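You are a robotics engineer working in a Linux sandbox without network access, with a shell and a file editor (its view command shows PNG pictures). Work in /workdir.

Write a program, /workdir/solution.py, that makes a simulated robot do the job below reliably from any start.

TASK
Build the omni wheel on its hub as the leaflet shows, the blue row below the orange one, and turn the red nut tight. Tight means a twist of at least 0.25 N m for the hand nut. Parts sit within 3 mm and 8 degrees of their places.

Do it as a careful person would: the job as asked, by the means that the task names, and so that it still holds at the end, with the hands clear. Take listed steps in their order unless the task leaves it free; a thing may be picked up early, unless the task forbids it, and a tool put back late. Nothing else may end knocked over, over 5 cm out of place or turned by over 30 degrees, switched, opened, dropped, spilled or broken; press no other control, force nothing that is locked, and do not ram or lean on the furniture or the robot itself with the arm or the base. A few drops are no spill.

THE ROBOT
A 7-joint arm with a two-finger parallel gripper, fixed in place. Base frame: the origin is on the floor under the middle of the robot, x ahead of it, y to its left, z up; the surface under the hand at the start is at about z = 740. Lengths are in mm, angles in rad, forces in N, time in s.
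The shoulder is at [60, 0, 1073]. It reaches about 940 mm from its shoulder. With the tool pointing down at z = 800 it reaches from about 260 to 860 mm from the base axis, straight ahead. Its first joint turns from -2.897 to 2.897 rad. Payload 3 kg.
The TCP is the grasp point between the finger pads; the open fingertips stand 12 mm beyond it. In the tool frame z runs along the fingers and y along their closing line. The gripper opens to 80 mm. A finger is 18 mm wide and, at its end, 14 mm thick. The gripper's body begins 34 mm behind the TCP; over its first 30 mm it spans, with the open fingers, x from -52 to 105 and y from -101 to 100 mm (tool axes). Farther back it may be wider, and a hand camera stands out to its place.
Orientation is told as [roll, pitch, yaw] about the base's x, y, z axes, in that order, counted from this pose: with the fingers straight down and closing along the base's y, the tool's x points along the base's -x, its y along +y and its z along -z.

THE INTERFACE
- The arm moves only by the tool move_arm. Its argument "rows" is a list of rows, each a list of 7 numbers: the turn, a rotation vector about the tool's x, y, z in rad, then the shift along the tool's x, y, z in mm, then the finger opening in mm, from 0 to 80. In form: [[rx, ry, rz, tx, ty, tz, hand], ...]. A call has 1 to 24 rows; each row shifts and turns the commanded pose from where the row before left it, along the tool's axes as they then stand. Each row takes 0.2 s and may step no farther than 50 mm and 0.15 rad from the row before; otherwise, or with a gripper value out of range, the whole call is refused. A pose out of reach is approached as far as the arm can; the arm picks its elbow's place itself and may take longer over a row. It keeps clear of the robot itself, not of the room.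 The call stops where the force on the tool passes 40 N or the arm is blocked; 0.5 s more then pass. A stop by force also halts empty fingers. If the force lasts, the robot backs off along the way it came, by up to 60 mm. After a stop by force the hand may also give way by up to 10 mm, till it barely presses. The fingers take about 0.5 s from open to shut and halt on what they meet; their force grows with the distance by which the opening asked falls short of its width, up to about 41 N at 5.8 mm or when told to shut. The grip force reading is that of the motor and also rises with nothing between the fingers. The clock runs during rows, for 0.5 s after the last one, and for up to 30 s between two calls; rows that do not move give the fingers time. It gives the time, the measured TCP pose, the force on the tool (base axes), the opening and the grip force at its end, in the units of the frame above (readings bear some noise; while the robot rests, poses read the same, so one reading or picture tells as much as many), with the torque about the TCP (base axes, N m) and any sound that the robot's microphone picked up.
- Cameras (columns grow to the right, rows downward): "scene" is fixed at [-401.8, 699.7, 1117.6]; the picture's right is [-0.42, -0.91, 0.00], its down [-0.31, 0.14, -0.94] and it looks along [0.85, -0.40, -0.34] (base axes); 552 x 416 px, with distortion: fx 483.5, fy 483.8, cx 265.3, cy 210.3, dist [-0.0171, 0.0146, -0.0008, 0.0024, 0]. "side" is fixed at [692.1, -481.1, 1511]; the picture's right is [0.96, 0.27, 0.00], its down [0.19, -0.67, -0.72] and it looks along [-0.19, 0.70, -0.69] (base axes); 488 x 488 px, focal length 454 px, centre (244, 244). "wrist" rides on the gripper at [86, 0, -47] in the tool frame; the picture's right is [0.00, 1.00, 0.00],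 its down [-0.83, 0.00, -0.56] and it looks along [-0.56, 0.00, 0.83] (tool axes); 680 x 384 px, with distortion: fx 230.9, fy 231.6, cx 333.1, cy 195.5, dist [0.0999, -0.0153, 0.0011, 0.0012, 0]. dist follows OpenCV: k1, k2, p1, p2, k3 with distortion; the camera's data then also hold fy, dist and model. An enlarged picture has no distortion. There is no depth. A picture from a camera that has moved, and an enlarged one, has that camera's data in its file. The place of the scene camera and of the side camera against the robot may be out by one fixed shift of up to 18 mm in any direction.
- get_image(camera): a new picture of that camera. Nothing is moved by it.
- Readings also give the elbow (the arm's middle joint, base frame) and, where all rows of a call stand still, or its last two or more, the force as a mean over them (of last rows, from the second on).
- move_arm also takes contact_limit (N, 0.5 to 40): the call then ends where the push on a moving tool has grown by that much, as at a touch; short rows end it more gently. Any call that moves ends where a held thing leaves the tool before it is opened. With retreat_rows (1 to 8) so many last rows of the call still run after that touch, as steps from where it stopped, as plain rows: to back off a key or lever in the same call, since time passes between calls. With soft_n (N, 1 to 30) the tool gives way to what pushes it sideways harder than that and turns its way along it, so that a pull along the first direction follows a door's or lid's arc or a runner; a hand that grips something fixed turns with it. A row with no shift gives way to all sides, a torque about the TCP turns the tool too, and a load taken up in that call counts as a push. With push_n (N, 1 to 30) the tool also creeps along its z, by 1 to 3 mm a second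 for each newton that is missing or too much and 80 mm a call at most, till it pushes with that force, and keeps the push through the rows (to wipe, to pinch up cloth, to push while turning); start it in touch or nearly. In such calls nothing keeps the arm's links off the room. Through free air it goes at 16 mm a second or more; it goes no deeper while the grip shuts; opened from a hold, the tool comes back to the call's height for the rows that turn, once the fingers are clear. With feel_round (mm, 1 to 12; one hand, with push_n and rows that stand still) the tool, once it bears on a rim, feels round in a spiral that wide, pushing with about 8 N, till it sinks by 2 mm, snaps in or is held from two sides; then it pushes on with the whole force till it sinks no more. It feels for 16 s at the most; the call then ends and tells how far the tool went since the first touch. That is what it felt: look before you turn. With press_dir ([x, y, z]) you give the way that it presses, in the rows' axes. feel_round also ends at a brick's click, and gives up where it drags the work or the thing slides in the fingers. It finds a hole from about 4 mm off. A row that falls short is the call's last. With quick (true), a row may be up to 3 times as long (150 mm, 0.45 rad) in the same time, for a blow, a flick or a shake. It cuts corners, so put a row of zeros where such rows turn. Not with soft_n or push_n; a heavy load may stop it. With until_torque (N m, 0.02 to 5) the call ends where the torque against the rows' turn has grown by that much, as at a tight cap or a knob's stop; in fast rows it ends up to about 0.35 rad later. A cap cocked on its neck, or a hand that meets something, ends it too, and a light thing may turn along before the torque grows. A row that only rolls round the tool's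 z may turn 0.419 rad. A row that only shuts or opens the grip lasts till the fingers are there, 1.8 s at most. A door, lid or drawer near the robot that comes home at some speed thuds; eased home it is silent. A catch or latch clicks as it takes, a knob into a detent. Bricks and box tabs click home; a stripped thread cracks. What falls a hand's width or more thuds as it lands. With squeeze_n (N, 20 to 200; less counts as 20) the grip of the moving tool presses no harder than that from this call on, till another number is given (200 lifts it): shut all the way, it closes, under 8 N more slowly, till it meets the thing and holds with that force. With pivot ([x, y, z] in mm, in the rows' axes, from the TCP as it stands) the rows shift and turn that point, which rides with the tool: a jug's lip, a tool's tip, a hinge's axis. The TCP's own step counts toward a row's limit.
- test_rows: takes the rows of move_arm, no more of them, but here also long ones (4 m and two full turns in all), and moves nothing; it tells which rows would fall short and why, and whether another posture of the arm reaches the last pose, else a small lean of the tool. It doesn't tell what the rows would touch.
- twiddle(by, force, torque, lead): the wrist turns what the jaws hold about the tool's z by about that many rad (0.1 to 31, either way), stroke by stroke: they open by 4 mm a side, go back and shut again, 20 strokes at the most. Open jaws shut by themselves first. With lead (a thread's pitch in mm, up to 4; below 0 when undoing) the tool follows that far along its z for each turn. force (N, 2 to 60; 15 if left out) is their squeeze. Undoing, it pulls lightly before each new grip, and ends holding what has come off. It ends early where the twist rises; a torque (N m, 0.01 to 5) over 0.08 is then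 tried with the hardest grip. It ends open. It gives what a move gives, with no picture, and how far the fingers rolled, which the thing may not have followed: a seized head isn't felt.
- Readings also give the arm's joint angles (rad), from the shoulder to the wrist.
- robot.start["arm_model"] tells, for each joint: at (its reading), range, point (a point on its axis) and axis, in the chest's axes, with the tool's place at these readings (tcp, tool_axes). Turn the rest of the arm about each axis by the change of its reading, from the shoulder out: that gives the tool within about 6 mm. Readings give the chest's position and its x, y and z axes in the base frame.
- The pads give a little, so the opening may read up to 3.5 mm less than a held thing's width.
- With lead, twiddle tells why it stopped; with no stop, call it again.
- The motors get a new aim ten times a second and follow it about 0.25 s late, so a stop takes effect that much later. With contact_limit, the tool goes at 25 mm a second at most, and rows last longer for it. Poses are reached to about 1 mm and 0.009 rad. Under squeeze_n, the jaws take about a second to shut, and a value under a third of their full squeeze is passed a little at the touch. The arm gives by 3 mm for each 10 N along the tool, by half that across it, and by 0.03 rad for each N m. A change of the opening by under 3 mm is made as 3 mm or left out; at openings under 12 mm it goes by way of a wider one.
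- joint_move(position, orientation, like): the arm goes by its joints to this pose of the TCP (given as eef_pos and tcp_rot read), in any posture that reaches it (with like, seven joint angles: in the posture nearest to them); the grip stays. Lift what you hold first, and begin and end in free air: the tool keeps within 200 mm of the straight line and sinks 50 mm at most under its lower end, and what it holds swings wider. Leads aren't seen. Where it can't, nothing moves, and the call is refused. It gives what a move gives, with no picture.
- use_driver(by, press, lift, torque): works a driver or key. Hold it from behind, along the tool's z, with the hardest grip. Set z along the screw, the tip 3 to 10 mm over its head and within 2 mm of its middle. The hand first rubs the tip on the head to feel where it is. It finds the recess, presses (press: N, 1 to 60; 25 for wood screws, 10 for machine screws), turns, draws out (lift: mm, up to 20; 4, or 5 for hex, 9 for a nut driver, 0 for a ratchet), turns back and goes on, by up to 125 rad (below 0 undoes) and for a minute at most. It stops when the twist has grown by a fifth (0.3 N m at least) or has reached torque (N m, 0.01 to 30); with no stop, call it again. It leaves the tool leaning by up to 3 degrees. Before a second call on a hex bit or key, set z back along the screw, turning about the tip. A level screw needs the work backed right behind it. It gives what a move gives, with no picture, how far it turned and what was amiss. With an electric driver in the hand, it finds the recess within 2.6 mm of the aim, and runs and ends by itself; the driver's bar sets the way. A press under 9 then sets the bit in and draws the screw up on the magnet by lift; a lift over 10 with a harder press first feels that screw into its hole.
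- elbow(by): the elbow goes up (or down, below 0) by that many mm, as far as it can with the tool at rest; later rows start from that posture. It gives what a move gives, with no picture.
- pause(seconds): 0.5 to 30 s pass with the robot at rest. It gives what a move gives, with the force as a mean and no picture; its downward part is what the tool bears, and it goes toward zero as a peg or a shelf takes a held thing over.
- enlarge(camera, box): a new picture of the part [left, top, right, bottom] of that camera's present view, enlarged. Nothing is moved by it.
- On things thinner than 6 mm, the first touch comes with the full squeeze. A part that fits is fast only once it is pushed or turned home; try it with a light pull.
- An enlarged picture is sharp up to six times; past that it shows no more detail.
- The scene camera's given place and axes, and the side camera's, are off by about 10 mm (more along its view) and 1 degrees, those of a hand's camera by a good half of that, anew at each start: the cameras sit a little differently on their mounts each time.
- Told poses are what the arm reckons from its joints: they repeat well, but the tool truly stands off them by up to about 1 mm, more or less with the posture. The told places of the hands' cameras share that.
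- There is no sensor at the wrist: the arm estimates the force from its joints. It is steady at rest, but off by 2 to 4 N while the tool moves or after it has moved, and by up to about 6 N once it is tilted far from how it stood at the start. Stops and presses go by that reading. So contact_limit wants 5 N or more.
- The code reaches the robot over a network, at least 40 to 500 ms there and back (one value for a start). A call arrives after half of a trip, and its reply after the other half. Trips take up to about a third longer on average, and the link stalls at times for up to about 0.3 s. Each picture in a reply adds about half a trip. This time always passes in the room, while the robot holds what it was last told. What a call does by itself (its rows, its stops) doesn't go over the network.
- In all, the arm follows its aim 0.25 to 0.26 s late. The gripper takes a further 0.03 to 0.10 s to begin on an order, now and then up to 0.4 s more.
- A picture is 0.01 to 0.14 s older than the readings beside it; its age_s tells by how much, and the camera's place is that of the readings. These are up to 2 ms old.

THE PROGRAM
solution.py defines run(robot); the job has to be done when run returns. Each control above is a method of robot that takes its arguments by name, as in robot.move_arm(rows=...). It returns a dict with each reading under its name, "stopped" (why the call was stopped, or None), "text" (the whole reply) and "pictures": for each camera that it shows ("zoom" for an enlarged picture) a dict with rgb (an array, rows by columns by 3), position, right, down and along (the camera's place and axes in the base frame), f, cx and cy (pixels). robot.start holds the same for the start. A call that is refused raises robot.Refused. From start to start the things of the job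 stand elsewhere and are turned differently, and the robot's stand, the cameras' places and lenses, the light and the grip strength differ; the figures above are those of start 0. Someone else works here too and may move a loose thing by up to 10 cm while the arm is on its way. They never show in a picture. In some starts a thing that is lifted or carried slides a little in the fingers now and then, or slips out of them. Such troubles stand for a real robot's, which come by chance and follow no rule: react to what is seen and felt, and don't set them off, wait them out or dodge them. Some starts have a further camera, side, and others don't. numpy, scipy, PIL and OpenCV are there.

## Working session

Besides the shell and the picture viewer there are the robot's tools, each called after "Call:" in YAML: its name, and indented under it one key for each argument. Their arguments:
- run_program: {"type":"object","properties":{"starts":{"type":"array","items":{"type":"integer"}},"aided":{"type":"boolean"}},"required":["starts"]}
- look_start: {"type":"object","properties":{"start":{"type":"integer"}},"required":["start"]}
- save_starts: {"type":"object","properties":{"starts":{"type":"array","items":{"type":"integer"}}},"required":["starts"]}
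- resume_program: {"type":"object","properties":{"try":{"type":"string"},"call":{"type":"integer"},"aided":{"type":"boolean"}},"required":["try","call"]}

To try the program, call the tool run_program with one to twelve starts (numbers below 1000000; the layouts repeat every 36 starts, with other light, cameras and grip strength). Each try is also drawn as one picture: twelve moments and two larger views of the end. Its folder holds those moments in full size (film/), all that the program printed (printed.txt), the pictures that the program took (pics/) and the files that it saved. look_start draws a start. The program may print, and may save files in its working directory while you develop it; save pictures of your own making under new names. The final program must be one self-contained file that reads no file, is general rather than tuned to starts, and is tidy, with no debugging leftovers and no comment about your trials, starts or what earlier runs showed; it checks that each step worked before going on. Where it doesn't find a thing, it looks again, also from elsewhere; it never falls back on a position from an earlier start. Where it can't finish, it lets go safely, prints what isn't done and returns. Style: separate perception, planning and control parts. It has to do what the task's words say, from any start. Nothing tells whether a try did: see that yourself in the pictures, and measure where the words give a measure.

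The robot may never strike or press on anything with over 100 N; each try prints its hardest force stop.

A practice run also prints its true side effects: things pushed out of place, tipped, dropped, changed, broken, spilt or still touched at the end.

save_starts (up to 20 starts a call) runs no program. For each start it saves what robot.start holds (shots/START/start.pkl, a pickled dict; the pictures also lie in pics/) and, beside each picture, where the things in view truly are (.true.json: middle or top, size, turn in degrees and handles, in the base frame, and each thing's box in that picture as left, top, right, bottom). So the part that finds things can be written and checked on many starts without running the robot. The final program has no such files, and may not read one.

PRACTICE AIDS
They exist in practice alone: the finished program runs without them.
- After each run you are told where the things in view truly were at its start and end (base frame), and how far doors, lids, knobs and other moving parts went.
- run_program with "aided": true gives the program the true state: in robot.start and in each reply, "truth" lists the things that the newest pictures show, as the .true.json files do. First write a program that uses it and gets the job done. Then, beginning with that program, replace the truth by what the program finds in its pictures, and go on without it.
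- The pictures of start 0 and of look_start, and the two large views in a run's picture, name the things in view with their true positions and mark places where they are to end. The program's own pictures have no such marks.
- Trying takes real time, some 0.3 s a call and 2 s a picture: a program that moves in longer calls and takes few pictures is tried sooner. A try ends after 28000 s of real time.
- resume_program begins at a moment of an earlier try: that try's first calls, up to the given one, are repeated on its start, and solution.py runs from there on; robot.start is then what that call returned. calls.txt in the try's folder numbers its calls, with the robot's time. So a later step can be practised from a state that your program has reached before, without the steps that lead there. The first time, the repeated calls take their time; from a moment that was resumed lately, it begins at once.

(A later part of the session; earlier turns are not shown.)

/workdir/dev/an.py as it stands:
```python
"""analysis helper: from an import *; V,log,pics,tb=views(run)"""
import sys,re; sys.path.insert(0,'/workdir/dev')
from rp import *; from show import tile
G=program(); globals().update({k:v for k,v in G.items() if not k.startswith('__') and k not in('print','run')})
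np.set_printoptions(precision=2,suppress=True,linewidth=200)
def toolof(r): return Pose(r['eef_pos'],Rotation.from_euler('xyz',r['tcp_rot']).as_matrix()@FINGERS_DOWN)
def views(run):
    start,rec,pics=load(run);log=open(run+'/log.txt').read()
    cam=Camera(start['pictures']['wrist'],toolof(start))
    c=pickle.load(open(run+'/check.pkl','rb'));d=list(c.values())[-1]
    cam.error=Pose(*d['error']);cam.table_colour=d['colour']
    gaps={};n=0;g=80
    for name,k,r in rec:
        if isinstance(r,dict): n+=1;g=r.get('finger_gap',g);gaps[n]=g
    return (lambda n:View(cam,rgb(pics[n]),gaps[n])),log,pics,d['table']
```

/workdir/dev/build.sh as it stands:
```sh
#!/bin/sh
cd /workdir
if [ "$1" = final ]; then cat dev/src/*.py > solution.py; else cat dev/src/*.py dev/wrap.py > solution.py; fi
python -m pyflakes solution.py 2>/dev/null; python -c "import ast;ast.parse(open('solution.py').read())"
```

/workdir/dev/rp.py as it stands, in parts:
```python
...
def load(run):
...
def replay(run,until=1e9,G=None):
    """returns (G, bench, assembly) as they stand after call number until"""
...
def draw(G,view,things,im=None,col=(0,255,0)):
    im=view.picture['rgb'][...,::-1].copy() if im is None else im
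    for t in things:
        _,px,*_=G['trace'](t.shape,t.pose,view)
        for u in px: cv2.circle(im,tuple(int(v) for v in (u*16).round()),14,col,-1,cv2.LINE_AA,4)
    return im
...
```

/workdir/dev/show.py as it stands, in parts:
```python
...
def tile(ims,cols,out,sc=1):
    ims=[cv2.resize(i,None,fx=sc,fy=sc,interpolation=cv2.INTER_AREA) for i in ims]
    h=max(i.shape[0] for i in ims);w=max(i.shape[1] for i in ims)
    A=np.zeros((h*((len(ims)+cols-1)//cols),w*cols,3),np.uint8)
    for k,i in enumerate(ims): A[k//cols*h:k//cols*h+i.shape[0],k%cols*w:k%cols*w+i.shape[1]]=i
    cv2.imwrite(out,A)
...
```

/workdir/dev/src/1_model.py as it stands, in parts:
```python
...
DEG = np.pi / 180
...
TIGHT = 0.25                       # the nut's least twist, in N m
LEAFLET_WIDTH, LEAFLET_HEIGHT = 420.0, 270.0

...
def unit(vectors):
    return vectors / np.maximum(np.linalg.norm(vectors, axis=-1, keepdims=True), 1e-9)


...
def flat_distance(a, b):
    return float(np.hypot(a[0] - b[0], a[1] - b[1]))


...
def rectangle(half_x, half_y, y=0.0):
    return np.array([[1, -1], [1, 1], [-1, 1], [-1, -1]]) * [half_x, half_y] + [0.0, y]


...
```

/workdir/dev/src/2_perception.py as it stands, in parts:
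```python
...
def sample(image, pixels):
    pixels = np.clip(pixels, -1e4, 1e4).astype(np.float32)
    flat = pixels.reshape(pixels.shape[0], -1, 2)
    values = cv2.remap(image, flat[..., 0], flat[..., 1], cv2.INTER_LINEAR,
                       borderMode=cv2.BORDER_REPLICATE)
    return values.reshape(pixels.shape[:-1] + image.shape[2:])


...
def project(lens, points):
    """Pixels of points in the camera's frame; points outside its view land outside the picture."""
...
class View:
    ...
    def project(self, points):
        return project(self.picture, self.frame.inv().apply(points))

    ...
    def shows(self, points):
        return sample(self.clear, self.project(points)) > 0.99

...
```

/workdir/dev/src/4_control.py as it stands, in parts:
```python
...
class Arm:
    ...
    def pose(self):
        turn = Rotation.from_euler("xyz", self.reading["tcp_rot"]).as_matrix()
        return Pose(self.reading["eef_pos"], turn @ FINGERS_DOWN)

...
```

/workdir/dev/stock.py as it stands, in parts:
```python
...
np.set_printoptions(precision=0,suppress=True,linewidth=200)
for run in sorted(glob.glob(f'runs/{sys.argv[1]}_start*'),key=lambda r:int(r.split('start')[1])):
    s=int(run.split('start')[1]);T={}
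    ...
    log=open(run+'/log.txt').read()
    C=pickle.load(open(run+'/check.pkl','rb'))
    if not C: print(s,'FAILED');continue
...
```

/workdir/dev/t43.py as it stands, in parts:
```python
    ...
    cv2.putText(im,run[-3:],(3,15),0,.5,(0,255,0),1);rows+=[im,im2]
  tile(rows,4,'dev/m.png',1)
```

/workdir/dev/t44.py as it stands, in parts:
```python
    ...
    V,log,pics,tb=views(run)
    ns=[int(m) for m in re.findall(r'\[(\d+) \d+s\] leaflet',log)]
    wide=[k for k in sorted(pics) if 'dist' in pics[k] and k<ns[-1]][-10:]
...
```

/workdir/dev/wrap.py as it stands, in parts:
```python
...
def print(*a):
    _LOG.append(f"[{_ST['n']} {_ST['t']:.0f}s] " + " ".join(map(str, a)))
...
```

Call:
run_program:
  starts: [216,217,218,219,220,222,223,224,225,226,228,229]

```text
start 216: the program ran to its end; ended at 120 s after 68 calls; force stops 0; side effects: none; picture: runs/025_start216/film.png
truly, at the start (base frame, mm): slotted carrier middle [269.0, 333.0, 747.0], turned 56.0 degrees; wheel roller middle [589.0, 236.0, 751.0], turned 103.0 degrees; wheel roller middle [366.0, 241.0, 751.0], turned -105.0 degrees; wheel roller middle [602.0, 150.0, 755.0], turned -132.0 degrees; wheel roller middle [614.0, 421.0, 751.0], turned -173.0 degrees; wheel roller middle [899.0, 87.0, 751.0], turned -8.0 degrees; wheel roller middle [438.0, 225.0, 751.0], turned -134.0 degrees; plain cover middle [181.0, 559.0, 744.0], turned -69.0 degrees; slotted carrier middle [398.0, 482.0, 747.0], turned -46.0 degrees; wheel roller middle [372.0, 173.0, 751.0], turned -138.0 degrees; wheel roller middle [515.0, 26.0, 751.0], turned -65.0 degrees; wheel roller middle [632.0, -81.0, 751.0], turned 163.0 degrees; wheel roller middle [490.0, 83.0, 751.0], turned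 33.0 degrees; wheel roller middle [808.0, 233.0, 751.0], turned 147.0 degrees; wheel roller middle [854.0, 13.0, 751.0], turned -89.0 degrees; plain cover middle [384.0, 723.0, 744.0], turned 144.0 degrees
truly, at the end (base frame, mm): slotted carrier middle [269.0, 333.0, 747.0], turned 56.0 degrees; wheel roller middle [589.0, 236.0, 751.0], turned 103.0 degrees; wheel roller middle [366.0, 241.0, 751.0], turned -105.0 degrees; wheel roller middle [602.0, 150.0, 755.0], turned -132.0 degrees; wheel roller middle [614.0, 421.0, 751.0], turned -173.0 degrees; wheel roller middle [899.0, 87.0, 751.0], turned -8.0 degrees; wheel roller middle [438.0, 225.0, 751.0], turned -134.0 degrees; plain cover middle [181.0, 559.0, 744.0], turned -69.0 degrees; slotted carrier middle [398.0, 482.0, 747.0], turned -46.0 degrees; wheel roller middle [372.0, 173.0, 751.0], turned -138.0 degrees; wheel roller middle [515.0, 26.0, 751.0], turned -65.0 degrees; wheel roller middle [632.0, -81.0, 751.0], turned 163.0 degrees; wheel roller middle [490.0, 83.0, 751.0], turned 33.0 degrees; wheel roller middle [808.0, 233.0, 751.0], turned 147.0 degrees; wheel roller middle [854.0, 13.0, 751.0], turned -89.0 degrees; plain cover middle [384.0, 723.0, 744.0], turned 144.0 degrees
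[68 120s] The wheel is built and its nut is tight.

start 217: the program ran to its end; ended at 130 s after 62 calls; force stops 0; side effects: none; picture: runs/025_start217/film.png
truly, at the start (base frame, mm): slotted carrier middle [230.0, 380.0, 747.0], turned -47.0 degrees; wheel roller middle [345.0, 254.0, 751.0], turned 43.0 degrees; wheel roller middle [448.0, 253.0, 751.0], turned 33.0 degrees; wheel roller middle [835.0, 35.0, 751.0], turned -66.0 degrees; wheel roller middle [385.0, 200.0, 751.0], turned -168.0 degrees; wheel roller middle [367.0, 340.0, 751.0], turned -29.0 degrees; wheel roller middle [601.0, 332.0, 751.0], turned -130.0 degrees; plain cover middle [62.0, 618.0, 744.0], turned 162.0 degrees; slotted carrier middle [381.0, 526.0, 747.0], turned -32.0 degrees; wheel roller middle [405.0, 123.0, 751.0], turned -58.0 degrees; wheel roller middle [460.0, 158.0, 751.0], turned 92.0 degrees; wheel roller middle [787.0, 191.0, 751.0], turned -141.0 degrees; wheel roller middle [502.0, 445.0, 751.0], turned 38.0 degrees; wheel roller middle [663.0, 318.0, 751.0], turned -170.0 degrees; wheel roller middle [754.0, 285.0, 751.0], turned 83.0 degrees; plain cover middle [304.0, 760.0, 744.0], turned -7.0 degrees
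truly, at the end (base frame, mm): slotted carrier middle [231.0, 380.0, 747.0], turned -47.0 degrees; wheel roller middle [345.0, 254.0, 751.0], turned 43.0 degrees; wheel roller middle [448.0, 253.0, 751.0], turned 33.0 degrees; wheel roller middle [835.0, 35.0, 751.0], turned -66.0 degrees; wheel roller middle [385.0, 200.0, 751.0], turned -168.0 degrees; wheel roller middle [367.0, 340.0, 751.0], turned -29.0 degrees; wheel roller middle [601.0, 332.0, 751.0], turned -130.0 degrees; plain cover middle [62.0, 618.0, 744.0], turned 162.0 degrees; slotted carrier middle [381.0, 526.0, 747.0], turned -32.0 degrees; wheel roller middle [405.0, 123.0, 751.0], turned -58.0 degrees; wheel roller middle [460.0, 158.0, 751.0], turned 92.0 degrees; wheel roller middle [787.0, 191.0, 751.0], turned -141.0 degrees; wheel roller middle [502.0, 445.0, 751.0], turned 38.0 degrees; wheel roller middle [663.0, 318.0, 751.0], turned -170.0 degrees; wheel roller middle [754.0, 285.0, 751.0], turned 83.0 degrees; plain cover middle [304.0, 760.0, 744.0], turned -7.0 degrees
[62 130s] The wheel is built and its nut is tight.

start 218: the program ran to its end; ended at 181 s after 90 calls; force stops 0; side effects: none; picture: runs/025_start218/film.png
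truly, at the start (base frame, mm): slotted carrier middle [215.0, 469.0, 747.0], turned -114.0 degrees; wheel roller middle [361.0, 284.0, 751.0], turned -165.0 degrees; wheel roller middle [529.0, 512.0, 751.0], turned 152.0 degrees; wheel roller middle [609.0, 71.0, 751.0], turned -169.0 degrees; wheel roller middle [498.0, 145.0, 751.0], turned 154.0 degrees; wheel roller middle [776.0, 82.0, 751.0], turned -180.0 degrees; wheel roller middle [533.0, 214.0, 755.0], turned 55.0 degrees; plain cover middle [34.0, 678.0, 744.0], turned -24.0 degrees; slotted carrier middle [351.0, 617.0, 747.0], turned -41.0 degrees; wheel roller middle [399.0, 379.0, 751.0], turned 149.0 degrees; wheel roller middle [695.0, 271.0, 755.0], turned 63.0 degrees; wheel roller middle [467.0, 231.0, 753.0], turned -131.0 degrees; wheel roller middle [784.0, 325.0, 751.0], turned 136.0 degrees; wheel roller middle [569.0, 118.0, 751.0], turned -102.0 degrees; wheel roller middle [410.0, 201.0, 751.0], turned 159.0 degrees; plain cover middle [199.0, 820.0, 744.0], turned -144.0 degrees
truly, at the end (base frame, mm): slotted carrier middle [215.0, 469.0, 747.0], turned -114.0 degrees; wheel roller middle [361.0, 284.0, 751.0], turned -165.0 degrees; wheel roller middle [529.0, 512.0, 751.0], turned 152.0 degrees; wheel roller middle [609.0, 71.0, 751.0], turned -169.0 degrees; wheel roller middle [498.0, 145.0, 751.0], turned 154.0 degrees; wheel roller middle [776.0, 82.0, 751.0], turned -180.0 degrees; wheel roller middle [533.0, 214.0, 755.0], turned 55.0 degrees; plain cover middle [34.0, 678.0, 744.0], turned -24.0 degrees; slotted carrier middle [351.0, 617.0, 747.0], turned -41.0 degrees; wheel roller middle [399.0, 379.0, 751.0], turned 149.0 degrees; wheel roller middle [695.0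, 271.0, 755.0], turned 63.0 degrees; wheel roller middle [467.0, 231.0, 753.0], turned -131.0 degrees; wheel roller middle [784.0, 325.0, 751.0], turned 136.0 degrees; wheel roller middle [569.0, 118.0, 751.0], turned -102.0 degrees; wheel roller middle [410.0, 201.0, 751.0], turned 159.0 degrees; plain cover middle [199.0, 820.0, 744.0], turned -144.0 degrees
[90 180s] The wheel is built and its nut is tight.

start 219: the program ran to its end; ended at 136 s after 62 calls; force stops 0; side effects: none; picture: runs/025_start219/film.png
truly, at the start (base frame, mm): slotted carrier middle [328.0, 370.0, 747.0], turned 33.0 degrees; wheel roller middle [572.0, 241.0, 751.0], turned 161.0 degrees; wheel roller middle [648.0, 3.0, 751.0], turned -50.0 degrees; wheel roller middle [537.0, 87.0, 751.0], turned 177.0 degrees; wheel roller middle [581.0, 460.0, 751.0], turned 48.0 degrees; wheel roller middle [921.0, 135.0, 751.0], turned 59.0 degrees; wheel roller middle [690.0, 364.0, 751.0], turned -169.0 degrees; plain cover middle [165.0, 529.0, 744.0], turned -40.0 degrees; slotted carrier middle [475.0, 504.0, 747.0], turned -49.0 degrees; wheel roller middle [501.0, 178.0, 751.0], turned 171.0 degrees; wheel roller middle [819.0, 71.0, 751.0], turned -133.0 degrees; wheel roller middle [737.0, 314.0, 751.0], turned -52.0 degrees; wheel roller middle [636.0, 415.0, 751.0], turned 133.0 degrees; wheel roller middle [905.0, 211.0, 751.0], turned -155.0 degrees; wheel roller middle [454.0, 250.0, 751.0], turned 86.0 degrees; plain cover middle [370.0, 761.0, 744.0], turned 166.0 degrees
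truly, at the end (base frame, mm): slotted carrier middle [329.0, 370.0, 747.0], turned 33.0 degrees; wheel roller middle [572.0, 241.0, 751.0], turned 161.0 degrees; wheel roller middle [648.0, 3.0, 751.0], turned -50.0 degrees; wheel roller middle [537.0, 87.0, 751.0], turned 177.0 degrees; wheel roller middle [581.0, 460.0, 751.0], turned 48.0 degrees; wheel roller middle [921.0, 135.0, 751.0], turned 59.0 degrees; wheel roller middle [690.0, 364.0, 751.0], turned -169.0 degrees; plain cover middle [165.0, 529.0, 744.0], turned -40.0 degrees; slotted carrier middle [475.0, 504.0, 747.0], turned -49.0 degrees; wheel roller middle [501.0, 178.0, 751.0], turned 171.0 degrees; wheel roller middle [819.0, 71.0, 751.0], turned -133.0 degrees; wheel roller middle [737.0, 314.0, 751.0], turned -52.0 degrees; wheel roller middle [636.0, 415.0, 751.0], turned 133.0 degrees; wheel roller middle [905.0, 211.0, 751.0], turned -155.0 degrees; wheel roller middle [454.0, 250.0, 751.0], turned 86.0 degrees; plain cover middle [370.0, 761.0, 744.0], turned 166.0 degrees
[62 135s] The wheel is built and its nut is tight.

start 220: the program ran to its end; ended at 198 s after 113 calls; force stops 0; side effects: none; picture: runs/025_start220/film.png
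truly, at the start (base frame, mm): slotted carrier middle [165.0, 424.0, 747.0], turned 149.0 degrees; wheel roller middle [363.0, 285.0, 751.0], turned 89.0 degrees; wheel roller middle [422.0, 140.0, 751.0], turned 165.0 degrees; wheel roller middle [772.0, 261.0, 751.0], turned 27.0 degrees; wheel roller middle [678.0, 100.0, 751.0], turned 9.0 degrees; wheel roller middle [555.0, -3.0, 751.0], turned 115.0 degrees; wheel roller middle [832.0, 169.0, 751.0], turned -56.0 degrees; plain cover middle [31.0, 638.0, 744.0], turned -35.0 degrees; slotted carrier middle [304.0, 580.0, 747.0], turned -65.0 degrees; wheel roller middle [484.0, 85.0, 751.0], turned -21.0 degrees; wheel roller middle [523.0, 427.0, 751.0], turned 158.0 degrees; wheel roller middle [599.0, 348.0, 751.0], turned 109.0 degrees; wheel roller middle [292.0, 245.0, 751.0], turned -76.0 degrees; wheel roller middle [474.0, 497.0, 751.0], turned -126.0 degrees; wheel roller middle [697.0, 281.0, 751.0], turned -143.0 degrees; plain cover middle [164.0, 810.0, 744.0], turned -45.0 degrees
truly, at the end (base frame, mm): slotted carrier middle [165.0, 424.0, 747.0], turned 149.0 degrees; wheel roller middle [363.0, 285.0, 751.0], turned 89.0 degrees; wheel roller middle [422.0, 140.0, 751.0], turned 165.0 degrees; wheel roller middle [772.0, 261.0, 751.0], turned 27.0 degrees; wheel roller middle [678.0, 100.0, 751.0], turned 9.0 degrees; wheel roller middle [555.0, -3.0, 751.0], turned 115.0 degrees; wheel roller middle [832.0, 169.0, 751.0], turned -56.0 degrees; plain cover middle [31.0, 638.0, 744.0], turned -35.0 degrees; slotted carrier middle [304.0, 580.0, 747.0], turned -65.0 degrees; wheel roller middle [484.0, 85.0, 751.0], turned -21.0 degrees; wheel roller middle [523.0, 427.0, 751.0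], turned 158.0 degrees; wheel roller middle [599.0, 348.0, 751.0], turned 109.0 degrees; wheel roller middle [292.0, 245.0, 751.0], turned -76.0 degrees; wheel roller middle [474.0, 497.0, 751.0], turned -126.0 degrees; wheel roller middle [697.0, 281.0, 751.0], turned -143.0 degrees; plain cover middle [164.0, 810.0, 744.0], turned -45.0 degrees
[113 197s] The wheel is built and its nut is tight.

start 222: the program ran to its end; ended at 168 s after 110 calls; force stops 0; side effects: none; picture: runs/025_start222/film.png
truly, at the start (base frame, mm): slotted carrier middle [358.0, 482.0, 747.0], turned -52.0 degrees; wheel roller middle [845.0, 28.0, 751.0], turned 84.0 degrees; wheel roller middle [581.0, 520.0, 751.0], turned 7.0 degrees; wheel roller middle [741.0, 419.0, 751.0], turned 58.0 degrees; wheel roller middle [507.0, 239.0, 751.0], turned 85.0 degrees; wheel roller middle [655.0, 358.0, 751.0], turned 10.0 degrees; wheel roller middle [675.0, 38.0, 751.0], turned 54.0 degrees; plain cover middle [174.0, 677.0, 744.0], turned -155.0 degrees; slotted carrier middle [471.0, 634.0, 747.0], turned -39.0 degrees; wheel roller middle [354.0, 308.0, 751.0], turned -45.0 degrees; wheel roller middle [534.0, 300.0, 751.0], turned -62.0 degrees; wheel roller middle [644.0, 543.0, 751.0], turned 117.0 degrees; wheel roller middle [767.0, 88.0, 751.0], turned -126.0 degrees; wheel roller middle [738.0, -13.0, 751.0], turned 5.0 degrees; wheel roller middle [842.0, 277.0, 751.0], turned -28.0 degrees; plain cover middle [299.0, 825.0, 744.0], turned -135.0 degrees
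truly, at the end (base frame, mm): slotted carrier middle [358.0, 482.0, 747.0], turned -52.0 degrees; wheel roller middle [845.0, 28.0, 751.0], turned 84.0 degrees; wheel roller middle [581.0, 520.0, 751.0], turned 7.0 degrees; wheel roller middle [741.0, 419.0, 751.0], turned 58.0 degrees; wheel roller middle [507.0, 239.0, 751.0], turned 85.0 degrees; wheel roller middle [655.0, 358.0, 751.0], turned 10.0 degrees; wheel roller middle [675.0, 38.0, 751.0], turned 54.0 degrees; plain cover middle [174.0, 677.0, 744.0], turned -155.0 degrees; slotted carrier middle [471.0, 634.0, 747.0], turned -39.0 degrees; wheel roller middle [354.0, 308.0, 751.0], turned -45.0 degrees; wheel roller middle [534.0, 300.0, 751.0], turned -62.0 degrees; wheel roller middle [644.0, 543.0, 751.0], turned 117.0 degrees; wheel roller middle [767.0, 88.0, 751.0], turned -126.0 degrees; wheel roller middle [738.0, -13.0, 751.0], turned 5.0 degrees; wheel roller middle [842.0, 277.0, 751.0], turned -28.0 degrees; plain cover middle [299.0, 825.0, 744.0], turned -135.0 degrees
[110 167s] The wheel is built and its nut is tight.

start 223: the program ran to its end; ended at 161 s after 96 calls; force stops 0; side effects: none; picture: runs/025_start223/film.png
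truly, at the start (base frame, mm): slotted carrier middle [512.0, 235.0, 747.0], turned -145.0 degrees; wheel roller middle [807.0, -188.0, 751.0], turned -177.0 degrees; wheel roller middle [640.0, -506.0, 751.0], turned -4.0 degrees; wheel roller middle [549.0, -104.0, 751.0], turned 41.0 degrees; wheel roller middle [488.0, -369.0, 751.0], turned 106.0 degrees; wheel roller middle [495.0, -285.0, 751.0], turned 110.0 degrees; wheel roller middle [677.0, -420.0, 751.0], turned -98.0 degrees; plain cover middle [599.0, 475.0, 744.0], turned -73.0 degrees; slotted carrier middle [743.0, 205.0, 747.0], turned -73.0 degrees; wheel roller middle [770.0, 57.0, 751.0], turned -19.0 degrees; wheel roller middle [565.0, 38.0, 751.0], turned -27.0 degrees; wheel roller middle [818.0, -6.0, 751.0], turned -81.0 degrees; wheel roller middle [493.0, -143.0, 751.0], turned -81.0 degrees; wheel roller middle [727.0, -176.0, 755.0], turned -172.0 degrees; wheel roller middle [808.0, -107.0, 751.0], turned -130.0 degrees; plain cover middle [793.0, 426.0, 744.0], turned -85.0 degrees
truly, at the end (base frame, mm): slotted carrier middle [512.0, 235.0, 747.0], turned -145.0 degrees; wheel roller middle [807.0, -188.0, 751.0], turned -177.0 degrees; wheel roller middle [640.0, -506.0, 751.0], turned -4.0 degrees; wheel roller middle [549.0, -104.0, 751.0], turned 41.0 degrees; wheel roller middle [488.0, -369.0, 751.0], turned 106.0 degrees; wheel roller middle [495.0, -285.0, 751.0], turned 110.0 degrees; wheel roller middle [677.0, -420.0, 751.0], turned -98.0 degrees; plain cover middle [599.0, 475.0, 744.0], turned -73.0 degrees; slotted carrier middle [743.0, 205.0, 747.0], turned -73.0 degrees; wheel roller middle [770.0, 57.0, 751.0], turned -19.0 degrees; wheel roller middle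 [565.0, 38.0, 751.0], turned -27.0 degrees; wheel roller middle [818.0, -6.0, 751.0], turned -81.0 degrees; wheel roller middle [493.0, -143.0, 751.0], turned -81.0 degrees; wheel roller middle [727.0, -176.0, 755.0], turned -172.0 degrees; wheel roller middle [808.0, -107.0, 751.0], turned -130.0 degrees; plain cover middle [793.0, 426.0, 744.0], turned -85.0 degrees
[96 161s] The wheel is built and its nut is tight.

start 224: the program ran to its end; ended at 148 s after 91 calls; force stops 0; side effects: none; picture: runs/025_start224/film.png
truly, at the start (base frame, mm): slotted carrier middle [273.0, 435.0, 747.0], turned 129.0 degrees; wheel roller middle [565.0, 387.0, 751.0], turned 26.0 degrees; wheel roller middle [494.0, 144.0, 751.0], turned 59.0 degrees; wheel roller middle [438.0, 220.0, 751.0], turned -27.0 degrees; wheel roller middle [817.0, 273.0, 751.0], turned 112.0 degrees; wheel roller middle [563.0, 78.0, 751.0], turned 59.0 degrees; wheel roller middle [728.0, 103.0, 751.0], turned 78.0 degrees; plain cover middle [116.0, 600.0, 744.0], turned -38.0 degrees; slotted carrier middle [367.0, 612.0, 747.0], turned -57.0 degrees; wheel roller middle [503.0, 500.0, 751.0], turned 161.0 degrees; wheel roller middle [482.0, 275.0, 751.0], turned -38.0 degrees; wheel roller middle [622.0, 15.0, 751.0], turned -52.0 degrees; wheel roller middle [598.0, 482.0, 751.0], turned -147.0 degrees; wheel roller middle [378.0, 313.0, 751.0], turned -110.0 degrees; wheel roller middle [830.0, 176.0, 751.0], turned 34.0 degrees; plain cover middle [205.0, 793.0, 744.0], turned 145.0 degrees
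truly, at the end (base frame, mm): slotted carrier middle [273.0, 435.0, 747.0], turned 129.0 degrees; wheel roller middle [565.0, 387.0, 751.0], turned 26.0 degrees; wheel roller middle [494.0, 144.0, 751.0], turned 59.0 degrees; wheel roller middle [438.0, 220.0, 751.0], turned -27.0 degrees; wheel roller middle [817.0, 273.0, 751.0], turned 112.0 degrees; wheel roller middle [563.0, 78.0, 751.0], turned 59.0 degrees; wheel roller middle [728.0, 103.0, 751.0], turned 78.0 degrees; plain cover middle [116.0, 600.0, 744.0], turned -38.0 degrees; slotted carrier middle [367.0, 612.0, 747.0], turned -57.0 degrees; wheel roller middle [503.0, 500.0, 751.0], turned 161.0 degrees; wheel roller middle [482.0, 275.0, 751.0], turned -38.0 degrees; wheel roller middle [622.0, 15.0, 751.0], turned -52.0 degrees; wheel roller middle [598.0, 482.0, 751.0], turned -147.0 degrees; wheel roller middle [378.0, 313.0, 751.0], turned -110.0 degrees; wheel roller middle [830.0, 176.0, 751.0], turned 34.0 degrees; plain cover middle [205.0, 793.0, 744.0], turned 145.0 degrees
[91 148s] The wheel is built and its nut is tight.

start 225: the program ran to its end; ended at 171 s after 112 calls; force stops 0; side effects: none; picture: runs/025_start225/film.png
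truly, at the start (base frame, mm): slotted carrier middle [244.0, 364.0, 747.0], turned 132.0 degrees; wheel roller middle [395.0, 290.0, 751.0], turned -102.0 degrees; wheel roller middle [540.0, 386.0, 751.0], turned -56.0 degrees; wheel roller middle [682.0, 347.0, 751.0], turned 174.0 degrees; wheel roller middle [795.0, 309.0, 751.0], turned 54.0 degrees; wheel roller middle [460.0, 102.0, 751.0], turned -58.0 degrees; wheel roller middle [525.0, 156.0, 751.0], turned 177.0 degrees; plain cover middle [98.0, 514.0, 744.0], turned 18.0 degrees; slotted carrier middle [398.0, 489.0, 747.0], turned -10.0 degrees; wheel roller middle [355.0, 203.0, 751.0], turned 111.0 degrees; wheel roller middle [713.0, 259.0, 751.0], turned 73.0 degrees; wheel roller middle [583.0, 106.0, 755.0], turned 49.0 degrees; wheel roller middle [515.0, 46.0, 751.0], turned -87.0 degrees; wheel roller middle [849.0, 220.0, 751.0], turned -42.0 degrees; wheel roller middle [709.0, -83.0, 751.0], turned -128.0 degrees; plain cover middle [240.0, 694.0, 744.0], turned -18.0 degrees
truly, at the end (base frame, mm): slotted carrier middle [244.0, 364.0, 747.0], turned 132.0 degrees; wheel roller middle [395.0, 290.0, 751.0], turned -102.0 degrees; wheel roller middle [540.0, 386.0, 751.0], turned -56.0 degrees; wheel roller middle [682.0, 347.0, 751.0], turned 174.0 degrees; wheel roller middle [795.0, 309.0, 751.0], turned 54.0 degrees; wheel roller middle [460.0, 102.0, 751.0], turned -58.0 degrees; wheel roller middle [525.0, 156.0, 751.0], turned 177.0 degrees; plain cover middle [99.0, 514.0, 744.0], turned 18.0 degrees; slotted carrier middle [398.0, 489.0, 747.0], turned -10.0 degrees; wheel roller middle [355.0, 203.0, 751.0], turned 111.0 degrees; wheel roller middle [713.0, 259.0,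 751.0], turned 73.0 degrees; wheel roller middle [583.0, 106.0, 755.0], turned 49.0 degrees; wheel roller middle [515.0, 46.0, 751.0], turned -87.0 degrees; wheel roller middle [849.0, 220.0, 751.0], turned -42.0 degrees; wheel roller middle [709.0, -83.0, 751.0], turned -128.0 degrees; plain cover middle [240.0, 694.0, 744.0], turned -18.0 degrees
[112 171s] The wheel is built and its nut is tight.

start 226: the program ran to its end; ended at 105 s after 63 calls; force stops 0; side effects: none; picture: runs/025_start226/film.png
truly, at the start (base frame, mm): slotted carrier middle [345.0, 260.0, 747.0], turned -117.0 degrees; wheel roller middle [610.0, 358.0, 751.0], turned 130.0 degrees; wheel roller middle [730.0, 263.0, 751.0], turned -155.0 degrees; wheel roller middle [501.0, 54.0, 751.0], turned -175.0 degrees; wheel roller middle [655.0, 83.0, 755.0], turned 11.0 degrees; wheel roller middle [425.0, 135.0, 751.0], turned -24.0 degrees; wheel roller middle [677.0, -20.0, 751.0], turned 135.0 degrees; plain cover middle [188.0, 582.0, 744.0], turned -137.0 degrees; slotted carrier middle [398.0, 495.0, 747.0], turned -62.0 degrees; wheel roller middle [857.0, 262.0, 751.0], turned -36.0 degrees; wheel roller middle [576.0, 429.0, 751.0], turned 19.0 degrees; wheel roller middle [516.0, 240.0, 751.0], turned 25.0 degrees; wheel roller middle [866.0, 48.0, 751.0], turned 59.0 degrees; wheel roller middle [659.0, 192.0, 755.0], turned -132.0 degrees; wheel roller middle [598.0, -53.0, 751.0], turned -32.0 degrees; plain cover middle [362.0, 744.0, 744.0], turned 44.0 degrees
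truly, at the end (base frame, mm): slotted carrier middle [345.0, 260.0, 747.0], turned -117.0 degrees; wheel roller middle [610.0, 358.0, 751.0], turned 130.0 degrees; wheel roller middle [730.0, 263.0, 751.0], turned -155.0 degrees; wheel roller middle [501.0, 54.0, 751.0], turned -175.0 degrees; wheel roller middle [655.0, 83.0, 755.0], turned 11.0 degrees; wheel roller middle [425.0, 135.0, 751.0], turned -24.0 degrees; wheel roller middle [677.0, -20.0, 751.0], turned 135.0 degrees; plain cover middle [188.0, 582.0, 744.0], turned -137.0 degrees; slotted carrier middle [398.0, 495.0, 747.0], turned -62.0 degrees; wheel roller middle [857.0, 262.0, 751.0], turned -36.0 degrees; wheel roller middle [576.0, 429.0, 751.0], turned 19.0 degrees; wheel roller middle [516.0, 240.0, 751.0], turned 25.0 degrees; wheel roller middle [866.0, 48.0, 751.0], turned 59.0 degrees; wheel roller middle [659.0, 192.0, 755.0], turned -132.0 degrees; wheel roller middle [598.0, -53.0, 751.0], turned -32.0 degrees; plain cover middle [362.0, 744.0, 744.0], turned 44.0 degrees
[63 105s] The wheel is built and its nut is tight.

start 228: the program ran to its end; ended at 109 s after 63 calls; force stops 0; side effects: none; picture: runs/025_start228/film.png
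truly, at the start (base frame, mm): slotted carrier middle [284.0, 439.0, 747.0], turned -47.0 degrees; wheel roller middle [396.0, 327.0, 751.0], turned -60.0 degrees; wheel roller middle [871.0, 151.0, 751.0], turned 14.0 degrees; wheel roller middle [534.0, 220.0, 755.0], turned -141.0 degrees; wheel roller middle [753.0, 296.0, 751.0], turned -101.0 degrees; wheel roller middle [862.0, 56.0, 751.0], turned -100.0 degrees; wheel roller middle [522.0, 305.0, 751.0], turned -140.0 degrees; plain cover middle [160.0, 647.0, 744.0], turned -59.0 degrees; slotted carrier middle [400.0, 572.0, 747.0], turned -129.0 degrees; wheel roller middle [441.0, 153.0, 751.0], turned 100.0 degrees; wheel roller middle [825.0, 203.0, 751.0], turned -110.0 degrees; wheel roller middle [584.0, 31.0, 751.0], turned -173.0 degrees; wheel roller middle [626.0, 423.0, 751.0], turned 33.0 degrees; wheel roller middle [396.0, 212.0, 751.0], turned -142.0 degrees; wheel roller middle [454.0, 251.0, 751.0], turned 33.0 degrees; plain cover middle [275.0, 803.0, 744.0], turned -139.0 degrees
truly, at the end (base frame, mm): slotted carrier middle [284.0, 440.0, 747.0], turned -47.0 degrees; wheel roller middle [396.0, 327.0, 751.0], turned -60.0 degrees; wheel roller middle [871.0, 151.0, 751.0], turned 14.0 degrees; wheel roller middle [534.0, 220.0, 755.0], turned -141.0 degrees; wheel roller middle [753.0, 296.0, 751.0], turned -101.0 degrees; wheel roller middle [862.0, 56.0, 751.0], turned -100.0 degrees; wheel roller middle [522.0, 305.0, 751.0], turned -140.0 degrees; plain cover middle [160.0, 647.0, 744.0], turned -59.0 degrees; slotted carrier middle [400.0, 572.0, 747.0], turned -129.0 degrees; wheel roller middle [441.0, 153.0, 751.0], turned 100.0 degrees; wheel roller middle [825.0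, 203.0, 751.0], turned -110.0 degrees; wheel roller middle [584.0, 31.0, 751.0], turned -173.0 degrees; wheel roller middle [626.0, 423.0, 751.0], turned 33.0 degrees; wheel roller middle [396.0, 212.0, 751.0], turned -142.0 degrees; wheel roller middle [454.0, 251.0, 751.0], turned 33.0 degrees; plain cover middle [275.0, 803.0, 744.0], turned -139.0 degrees
[63 109s] The wheel is built and its nut is tight.

start 229: the program ran to its end; ended at 107 s after 63 calls; force stops 0; side effects: none; picture: runs/025_start229/film.png
truly, at the start (base frame, mm): slotted carrier middle [177.0, 431.0, 747.0], turned 86.0 degrees; wheel roller middle [277.0, 318.0, 751.0], turned -131.0 degrees; wheel roller middle [359.0, 310.0, 751.0], turned 106.0 degrees; wheel roller middle [562.0, 155.0, 755.0], turned 80.0 degrees; wheel roller middle [572.0, 374.0, 751.0], turned -50.0 degrees; wheel roller middle [542.0, 14.0, 751.0], turned -94.0 degrees; wheel roller middle [579.0, 437.0, 751.0], turned 123.0 degrees; plain cover middle [67.0, 664.0, 744.0], turned 145.0 degrees; slotted carrier middle [351.0, 571.0, 747.0], turned -63.0 degrees; wheel roller middle [388.0, 181.0, 751.0], turned -164.0 degrees; wheel roller middle [454.0, 130.0, 751.0], turned 153.0 degrees; wheel roller middle [787.0, 173.0, 751.0], turned -169.0 degrees; wheel roller middle [487.0, 56.0, 751.0], turned 34.0 degrees; wheel roller middle [795.0, 46.0, 751.0], turned 128.0 degrees; wheel roller middle [428.0, 257.0, 751.0], turned 48.0 degrees; plain cover middle [251.0, 752.0, 744.0], turned -52.0 degrees
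truly, at the end (base frame, mm): slotted carrier middle [177.0, 431.0, 747.0], turned 86.0 degrees; wheel roller middle [277.0, 318.0, 751.0], turned -131.0 degrees; wheel roller middle [359.0, 310.0, 751.0], turned 106.0 degrees; wheel roller middle [562.0, 155.0, 755.0], turned 80.0 degrees; wheel roller middle [572.0, 374.0, 751.0], turned -50.0 degrees; wheel roller middle [542.0, 14.0, 751.0], turned -94.0 degrees; wheel roller middle [579.0, 437.0, 751.0], turned 123.0 degrees; plain cover middle [67.0, 664.0, 744.0], turned 145.0 degrees; slotted carrier middle [351.0, 571.0, 747.0], turned -63.0 degrees; wheel roller middle [388.0, 181.0, 751.0], turned -164.0 degrees; wheel roller middle [454.0, 130.0, 751.0], turned 153.0 degrees; wheel roller middle [787.0, 173.0, 751.0], turned -169.0 degrees; wheel roller middle [487.0, 56.0, 751.0], turned 34.0 degrees; wheel roller middle [795.0, 46.0, 751.0], turned 128.0 degrees; wheel roller middle [428.0, 257.0, 751.0], turned 48.0 degrees; plain cover middle [251.0, 752.0, 744.0], turned -52.0 degrees
[63 107s] The wheel is built and its nut is tight.
```

```bash
cd /workdir; python dev/stock.py 025; cat > dev/leafchk.py <<'E'
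from an import *
ims=[]
for run in sorted(glob.glob(f'runs/{sys.argv[1]}_start*')):
    V,log,pics,tb=views(run)
    d=list(pickle.load(open(run+'/check.pkl','rb')).values())[0];c=d['leaflet']
    ns=[int(m) for m in re.findall(r'\[(\d+) \d+s\] leaflet',log)]
    vs=[V(k) for k in sorted(pics) if 'dist' in pics[k] and k<ns[-1]]
    a=unit(c[1]-c[0]);sl=(c[2]-c[0])/270;W=np.linalg.norm(c[1]-c[0])
    band=c[0]+np.arange(-80,W+80,2.)[None,:,None]*a+np.arange(300,-20,-2.)[:,None,None]*sl
    acc=np.zeros(band.shape);w=np.zeros(band.shape[:2])
    for v in vs:
        s=v.shows(band)*1.;acc+=sample(v.colour,v.project(band))*s[...,None];w+=s
    im=np.clip(acc/np.maximum(w,1)[...,None]*160,0,255).astype(np.uint8)[...,::-1].copy()
    cv2.rectangle(im,(40,15),(int(40+W/2),150),(0,255,0),1);cv2.putText(im,run[-3:],(3,15),0,.5,(0,255,0),1);ims.append(im)
tile(ims,4,'dev/m.png',1)
E
python dev/leafchk.py 025
```

```text
216 worst 4.2 nuts 1 missed [] phantom [] leaf [630. 467. 136. 158.] rough-fine [ 2. -2.  0. -1.] err [ 0. -3. -3.] [ 0. -4.  1.] res ['0.2', '0.1', '0.1'] try 0
217 worst 2.8 nuts 1 missed [] phantom [] leaf [576. 487. 133. 155.] rough-fine [-2. -2.  1.  6.] err [-0.  1. -7.] [-4.  5.  8.] res ['0.4', '0.3', '0.3'] try 0
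218 worst 4.1 nuts 1 missed [] phantom [] leaf [579. 538. 132. 160.] rough-fine [ 3.  0. -0. -3.] err [-5.  7.  1.] [2. 8. 7.] res ['0.2', '0.2', '0.2'] try 0
219 worst 6.4 nuts 1 missed [] phantom [('roller', array([124., 771., 752.]), 0.78)] leaf [716. 435. 139. 159.] rough-fine [ 4. -2. -0. -2.] err [-5.  2. -0.] [  2. -15.  -6.] res ['0.2', '0.3', '0.3'] try 0
220 worst 4.4 nuts 1 missed [] phantom [] leaf [613. 485. 139. 155.] rough-fine [-3.  1. -0. -0.] err [-2.  0. -0.] [-4. -7. -4.] res ['0.4', '0.4', '0.4'] try 0
222 worst 4.3 nuts 1 missed [] phantom [] leaf [695. 535. 137. 160.] rough-fine [ 2. -2.  0.  2.] err [2. 0. 6.] [-8.  3.  1.] res ['0.1', '0.2', '0.1'] try 0
223 worst 2.9 nuts 1 missed [] phantom [] leaf [871. -11.  93. 155.] rough-fine [-3. -3.  0.  6.] err [ 7.  6. -1.] [ 2. -0.  0.] res ['0.3', '0.3', '0.3'] try 0
224 worst 3.0 nuts 1 missed [] phantom [] leaf [590. 566. 137. 154.] rough-fine [ 1. -4.  0.  4.] err [7. 5. 7.] [-2.  9.  3.] res ['0.3', '0.2', '0.3'] try 0
225 worst 1.2 nuts 1 missed [] phantom [] leaf [571. 535. 136. 154.] rough-fine [ 0.  0. -1. -2.] err [ 1.  2. -1.] [-9.  4.  3.] res ['0.6', '0.3', '0.3'] try 0
226 worst 2.3 nuts 1 missed [] phantom [] leaf [646. 467. 127. 154.] rough-fine [ 4.  0.  0. -5.] err [-0.  3. -1.] [  5.  -1. -12.] res ['0.2', '0.3', '0.3'] try 0
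228 worst 2.3 nuts 1 missed [('wheel roller', (534.0, 220.0, 755.0))] phantom [('roller', array([531., 233., 773.]), 0.68)] leaf [647. 521. 133. 157.] rough-fine [ 2. -3.  0. -1.] err [4. 1. 8.] [-5. 10.  4.] res ['0.1', '0.2', '0.2'] try 0
229 worst 1.1 nuts 1 missed [] phantom [] leaf [624. 502. 140. 156.] rough-fine [-2.  2.  1.  0.] err [ 3. -3. 14.] [2. 2. 0.] res ['0.1', '0.2', '0.2'] try 0
```

View /workdir/dev/m.png

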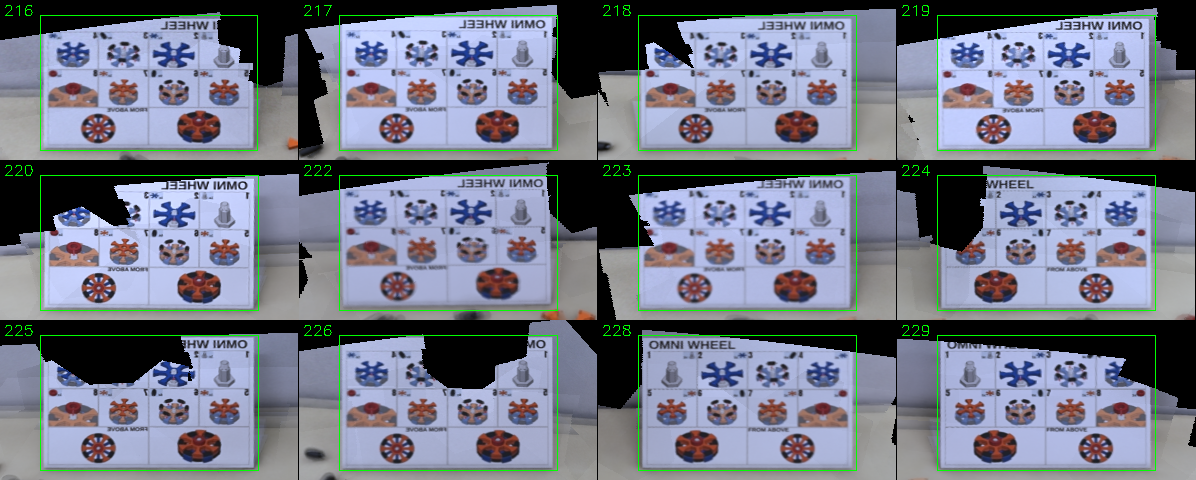

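```bash
cd /workdir; sed -i 's/LEAFLET_HEIGHT = 420.0, 270.0/LEAFLET_HEIGHT = 420.0, 285.0/' dev/src/1_model.py; cat > dev/t42.py <<'E'
from cases import *
ims=[]
for run,pt in (('runs/025_start219',(124,771)),('runs/025_start228',(531,233))):
    G2,b,a=replay(run)
    for t in b.scene.loose:
        if t.shape is G2['ROLLER'] and flat_distance(t.pose.p,pt)<10:
            print(t.pose.p,t.pose.yaw/DEG,t.pose.tilt/DEG,round(t.quality,2),t.view.picture['n'],t.view.eye,t.range)
            v=t.view;im=draw(G2,v,[t]);u=v.project(t.pose.p).astype(int)
            c=lambda im:cv2.resize(im[max(0,u[1]-40):u[1]+40,max(0,u[0]-70):u[0]+70],(680,384),interpolation=cv2.INTER_CUBIC)
            ims+=[im,c(v.picture['rgb'][...,::-1])]
tile(ims,2,'dev/m.png',1)
E
python dev/t42.py 2>&1 | tail -20
```

```text
[123.8 771.3 752.1] 43.398736295281694 0.05277570906407039 0.78 2 [ 126.   354.2 1218.9] 625.9999637564694
[531.4 233.  772.6] -157.92437413239682 17.191844401910366 0.68 50 [ 468.9  410.9 1004.4] 298.81411236593436
```

View /workdir/dev/m.png

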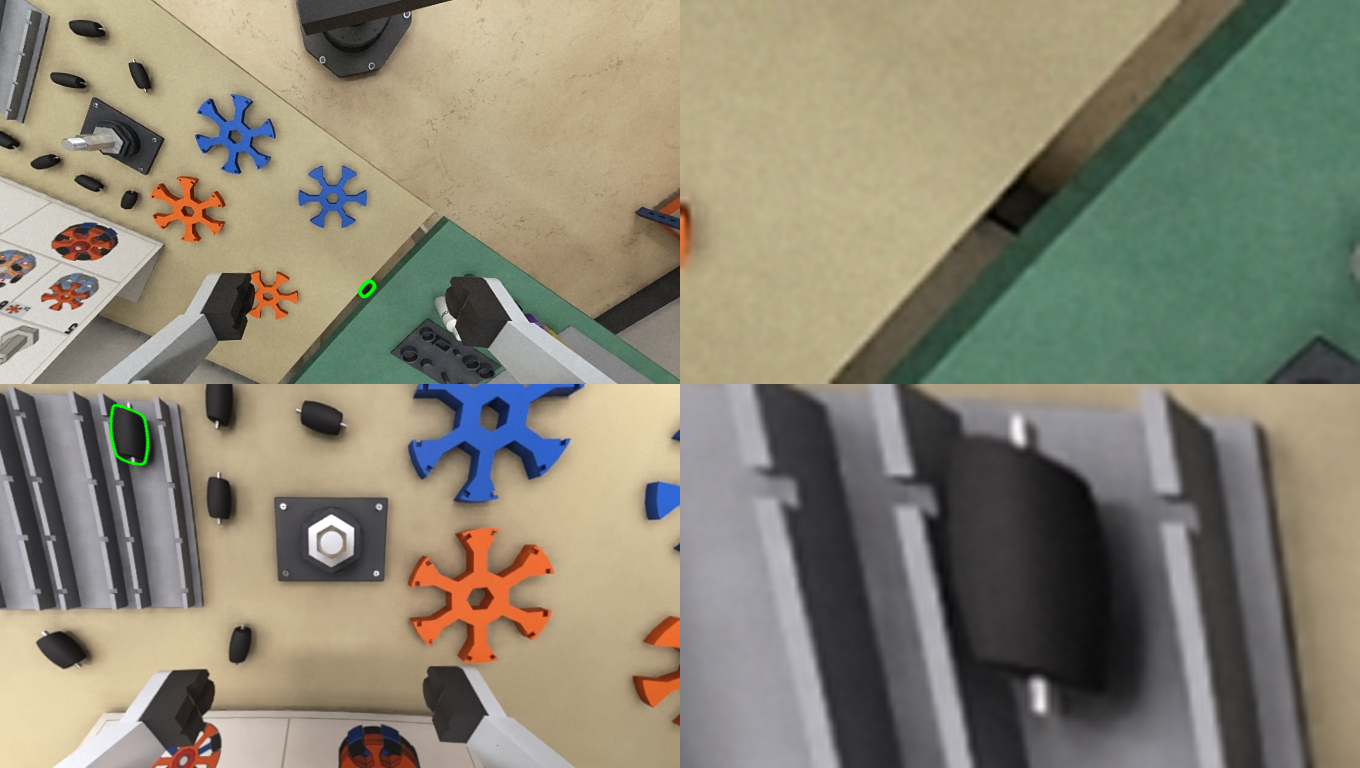

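```bash
cd /workdir; for f in runs/0{1[4-9],2[0-2]}_start*/log.txt; do awk -v f=$f '/STEP/{s=$4} /Trying/{sub(/.*Trying again: /,""); sub(/\(gap.*/,""); a=a" | "s":"$0} END{if(a) print substr(f,6,12) a}' $f; done | cut -c1-330; ls -d runs/0{1[4-9],2[0-2]}_start* | wc -l
```

```text
014_start0/l | 3:the roller isn't in its slots. | 3:there is no clear way. | 3:there is no clear way. | 3:there is no clear way. | 3:there is no clear way. | 3:there is no clear way. | 3:there is no clear way. | 3:there is no clear way. | 3:there is no clear way. | 3:there is no clear way. | 3:there is no clear way. | 3:there is
014_start11/ | 1:a move was cut short (stopped in row 4: the held thing left the tool; the commanded pose is now the measured one). | 3:a move was cut short (stopped in row 6: the held thing left the tool; the commanded pose is now the measured one). | 3:a roller lies amiss on the wheel. | 3:a roller lies amiss on the wheel. | 3
014_start22/ | 3:there is no clear way. | 3:there is no clear way. | 3:there is no clear way. | 3:there is no clear way. | 3:there is no clear way. | 3:there is no clear way. | 3:there is no clear way. | 3:there is no clear way. | 3:there is no clear way. | 3:there is no clear way. | 3:there is no clear way. | 3:there is no clea
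014_start5/l | 2:a move was cut short (stopped in row 4: the held thing left the tool; the commanded pose is now the measured one). | 3:the roller isn't in its slots. | 3:there is no clear way. | 3:there is no clear way. | 3:there is no clear way. | 3:there is no clear way. | 3:there is no clear way. | 3:there is no clear way. |
015_start22/ | 7:the plate doesn't go down the hub. | 7:the plate doesn't go down the hub.
015_start5/l | 3:the arm can't change its posture. | 3:the arm can't change its posture. | 3:the arm can't change its posture. | 3:the arm can't change its posture. | 3:the arm can't change its posture. | 3:the arm can't change its posture. | 3:the arm can't change its posture.
017_start22/ | 8:the nut doesn't get tight.
019_start0/l | 5:a move was cut short (stopped in row 4: the held thing left the tool; the commanded pose is now the measured one). | 6:the roller isn't in its slots.
019_start11/ | 6:the carrier has moved. | 6:the roller isn't in its slots.
019_start25/ | 1:there is no clear way. | 6:there is no clear way. | 6:there is no clear way. | 6:there is no clear way. | 6:there is no clear way. | 6:there is no clear way. | 6:there is no clear way. | 6:there is no clear way. | 6:there is no clear way. | 6:there is no clear way. | 6:there is no clear way. | 6:there is no clea
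019_start27/ | 0:the camera couldn't be calibrated. | 6:a move was cut short (stopped in row 4: the held thing left the tool; the commanded pose is now the measured one).
019_start5/l | 6:the roller isn't in its slots. | 6:the roller doesn't go into its slots. | 7:a move was cut short (stopped in row 7: the held thing left the tool; the commanded pose is now the measured one).
019_start6/l | 8:a move was cut short (stopped in row 4: the held thing left the tool; the commanded pose is now the measured one).
020_start10/ | 6:there is no clear way. | 6:there is no clear way. | 6:there is no clear way. | 6:there is no clear way.
020_start13/ | 6:the fingers met something. | 6:the fingers met something. | 6:the fingers met something. | 6:the fingers met something. | 6:the fingers met something. | 6:the fingers met something. | 6:the fingers met something. | 6:the fingers met something. | 6:the fingers met something. | 6:the fingers met something. | 6:the
020_start15/ | 8:the nut doesn't get tight.
022_start18/ | 1:a move was cut short (stopped in row 4: the held thing left the tool; the commanded pose is now the measured one).
022_start20/ | 3:there is no clear way. | 3:there is no clear way.
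022_start24/ | 5:a move was cut short (stopped in row 4: the held thing left the tool; the commanded pose is now the measured one).
022_start47/ | 6:the fingers didn't get hold of the part. | 6:there is no clear way. | 6:there is no clear way. | 6:there is no clear way. | 6:there is no clear way. | 6:there is no clear way. | 6:there is no clear way. | 6:there is no clear way. | 6:there is no clear way. | 6:there is no clear way. | 6:there is no clear way. | 
45
```

```bash
cd /workdir; sh dev/build.sh
```

```text
(no output)
```

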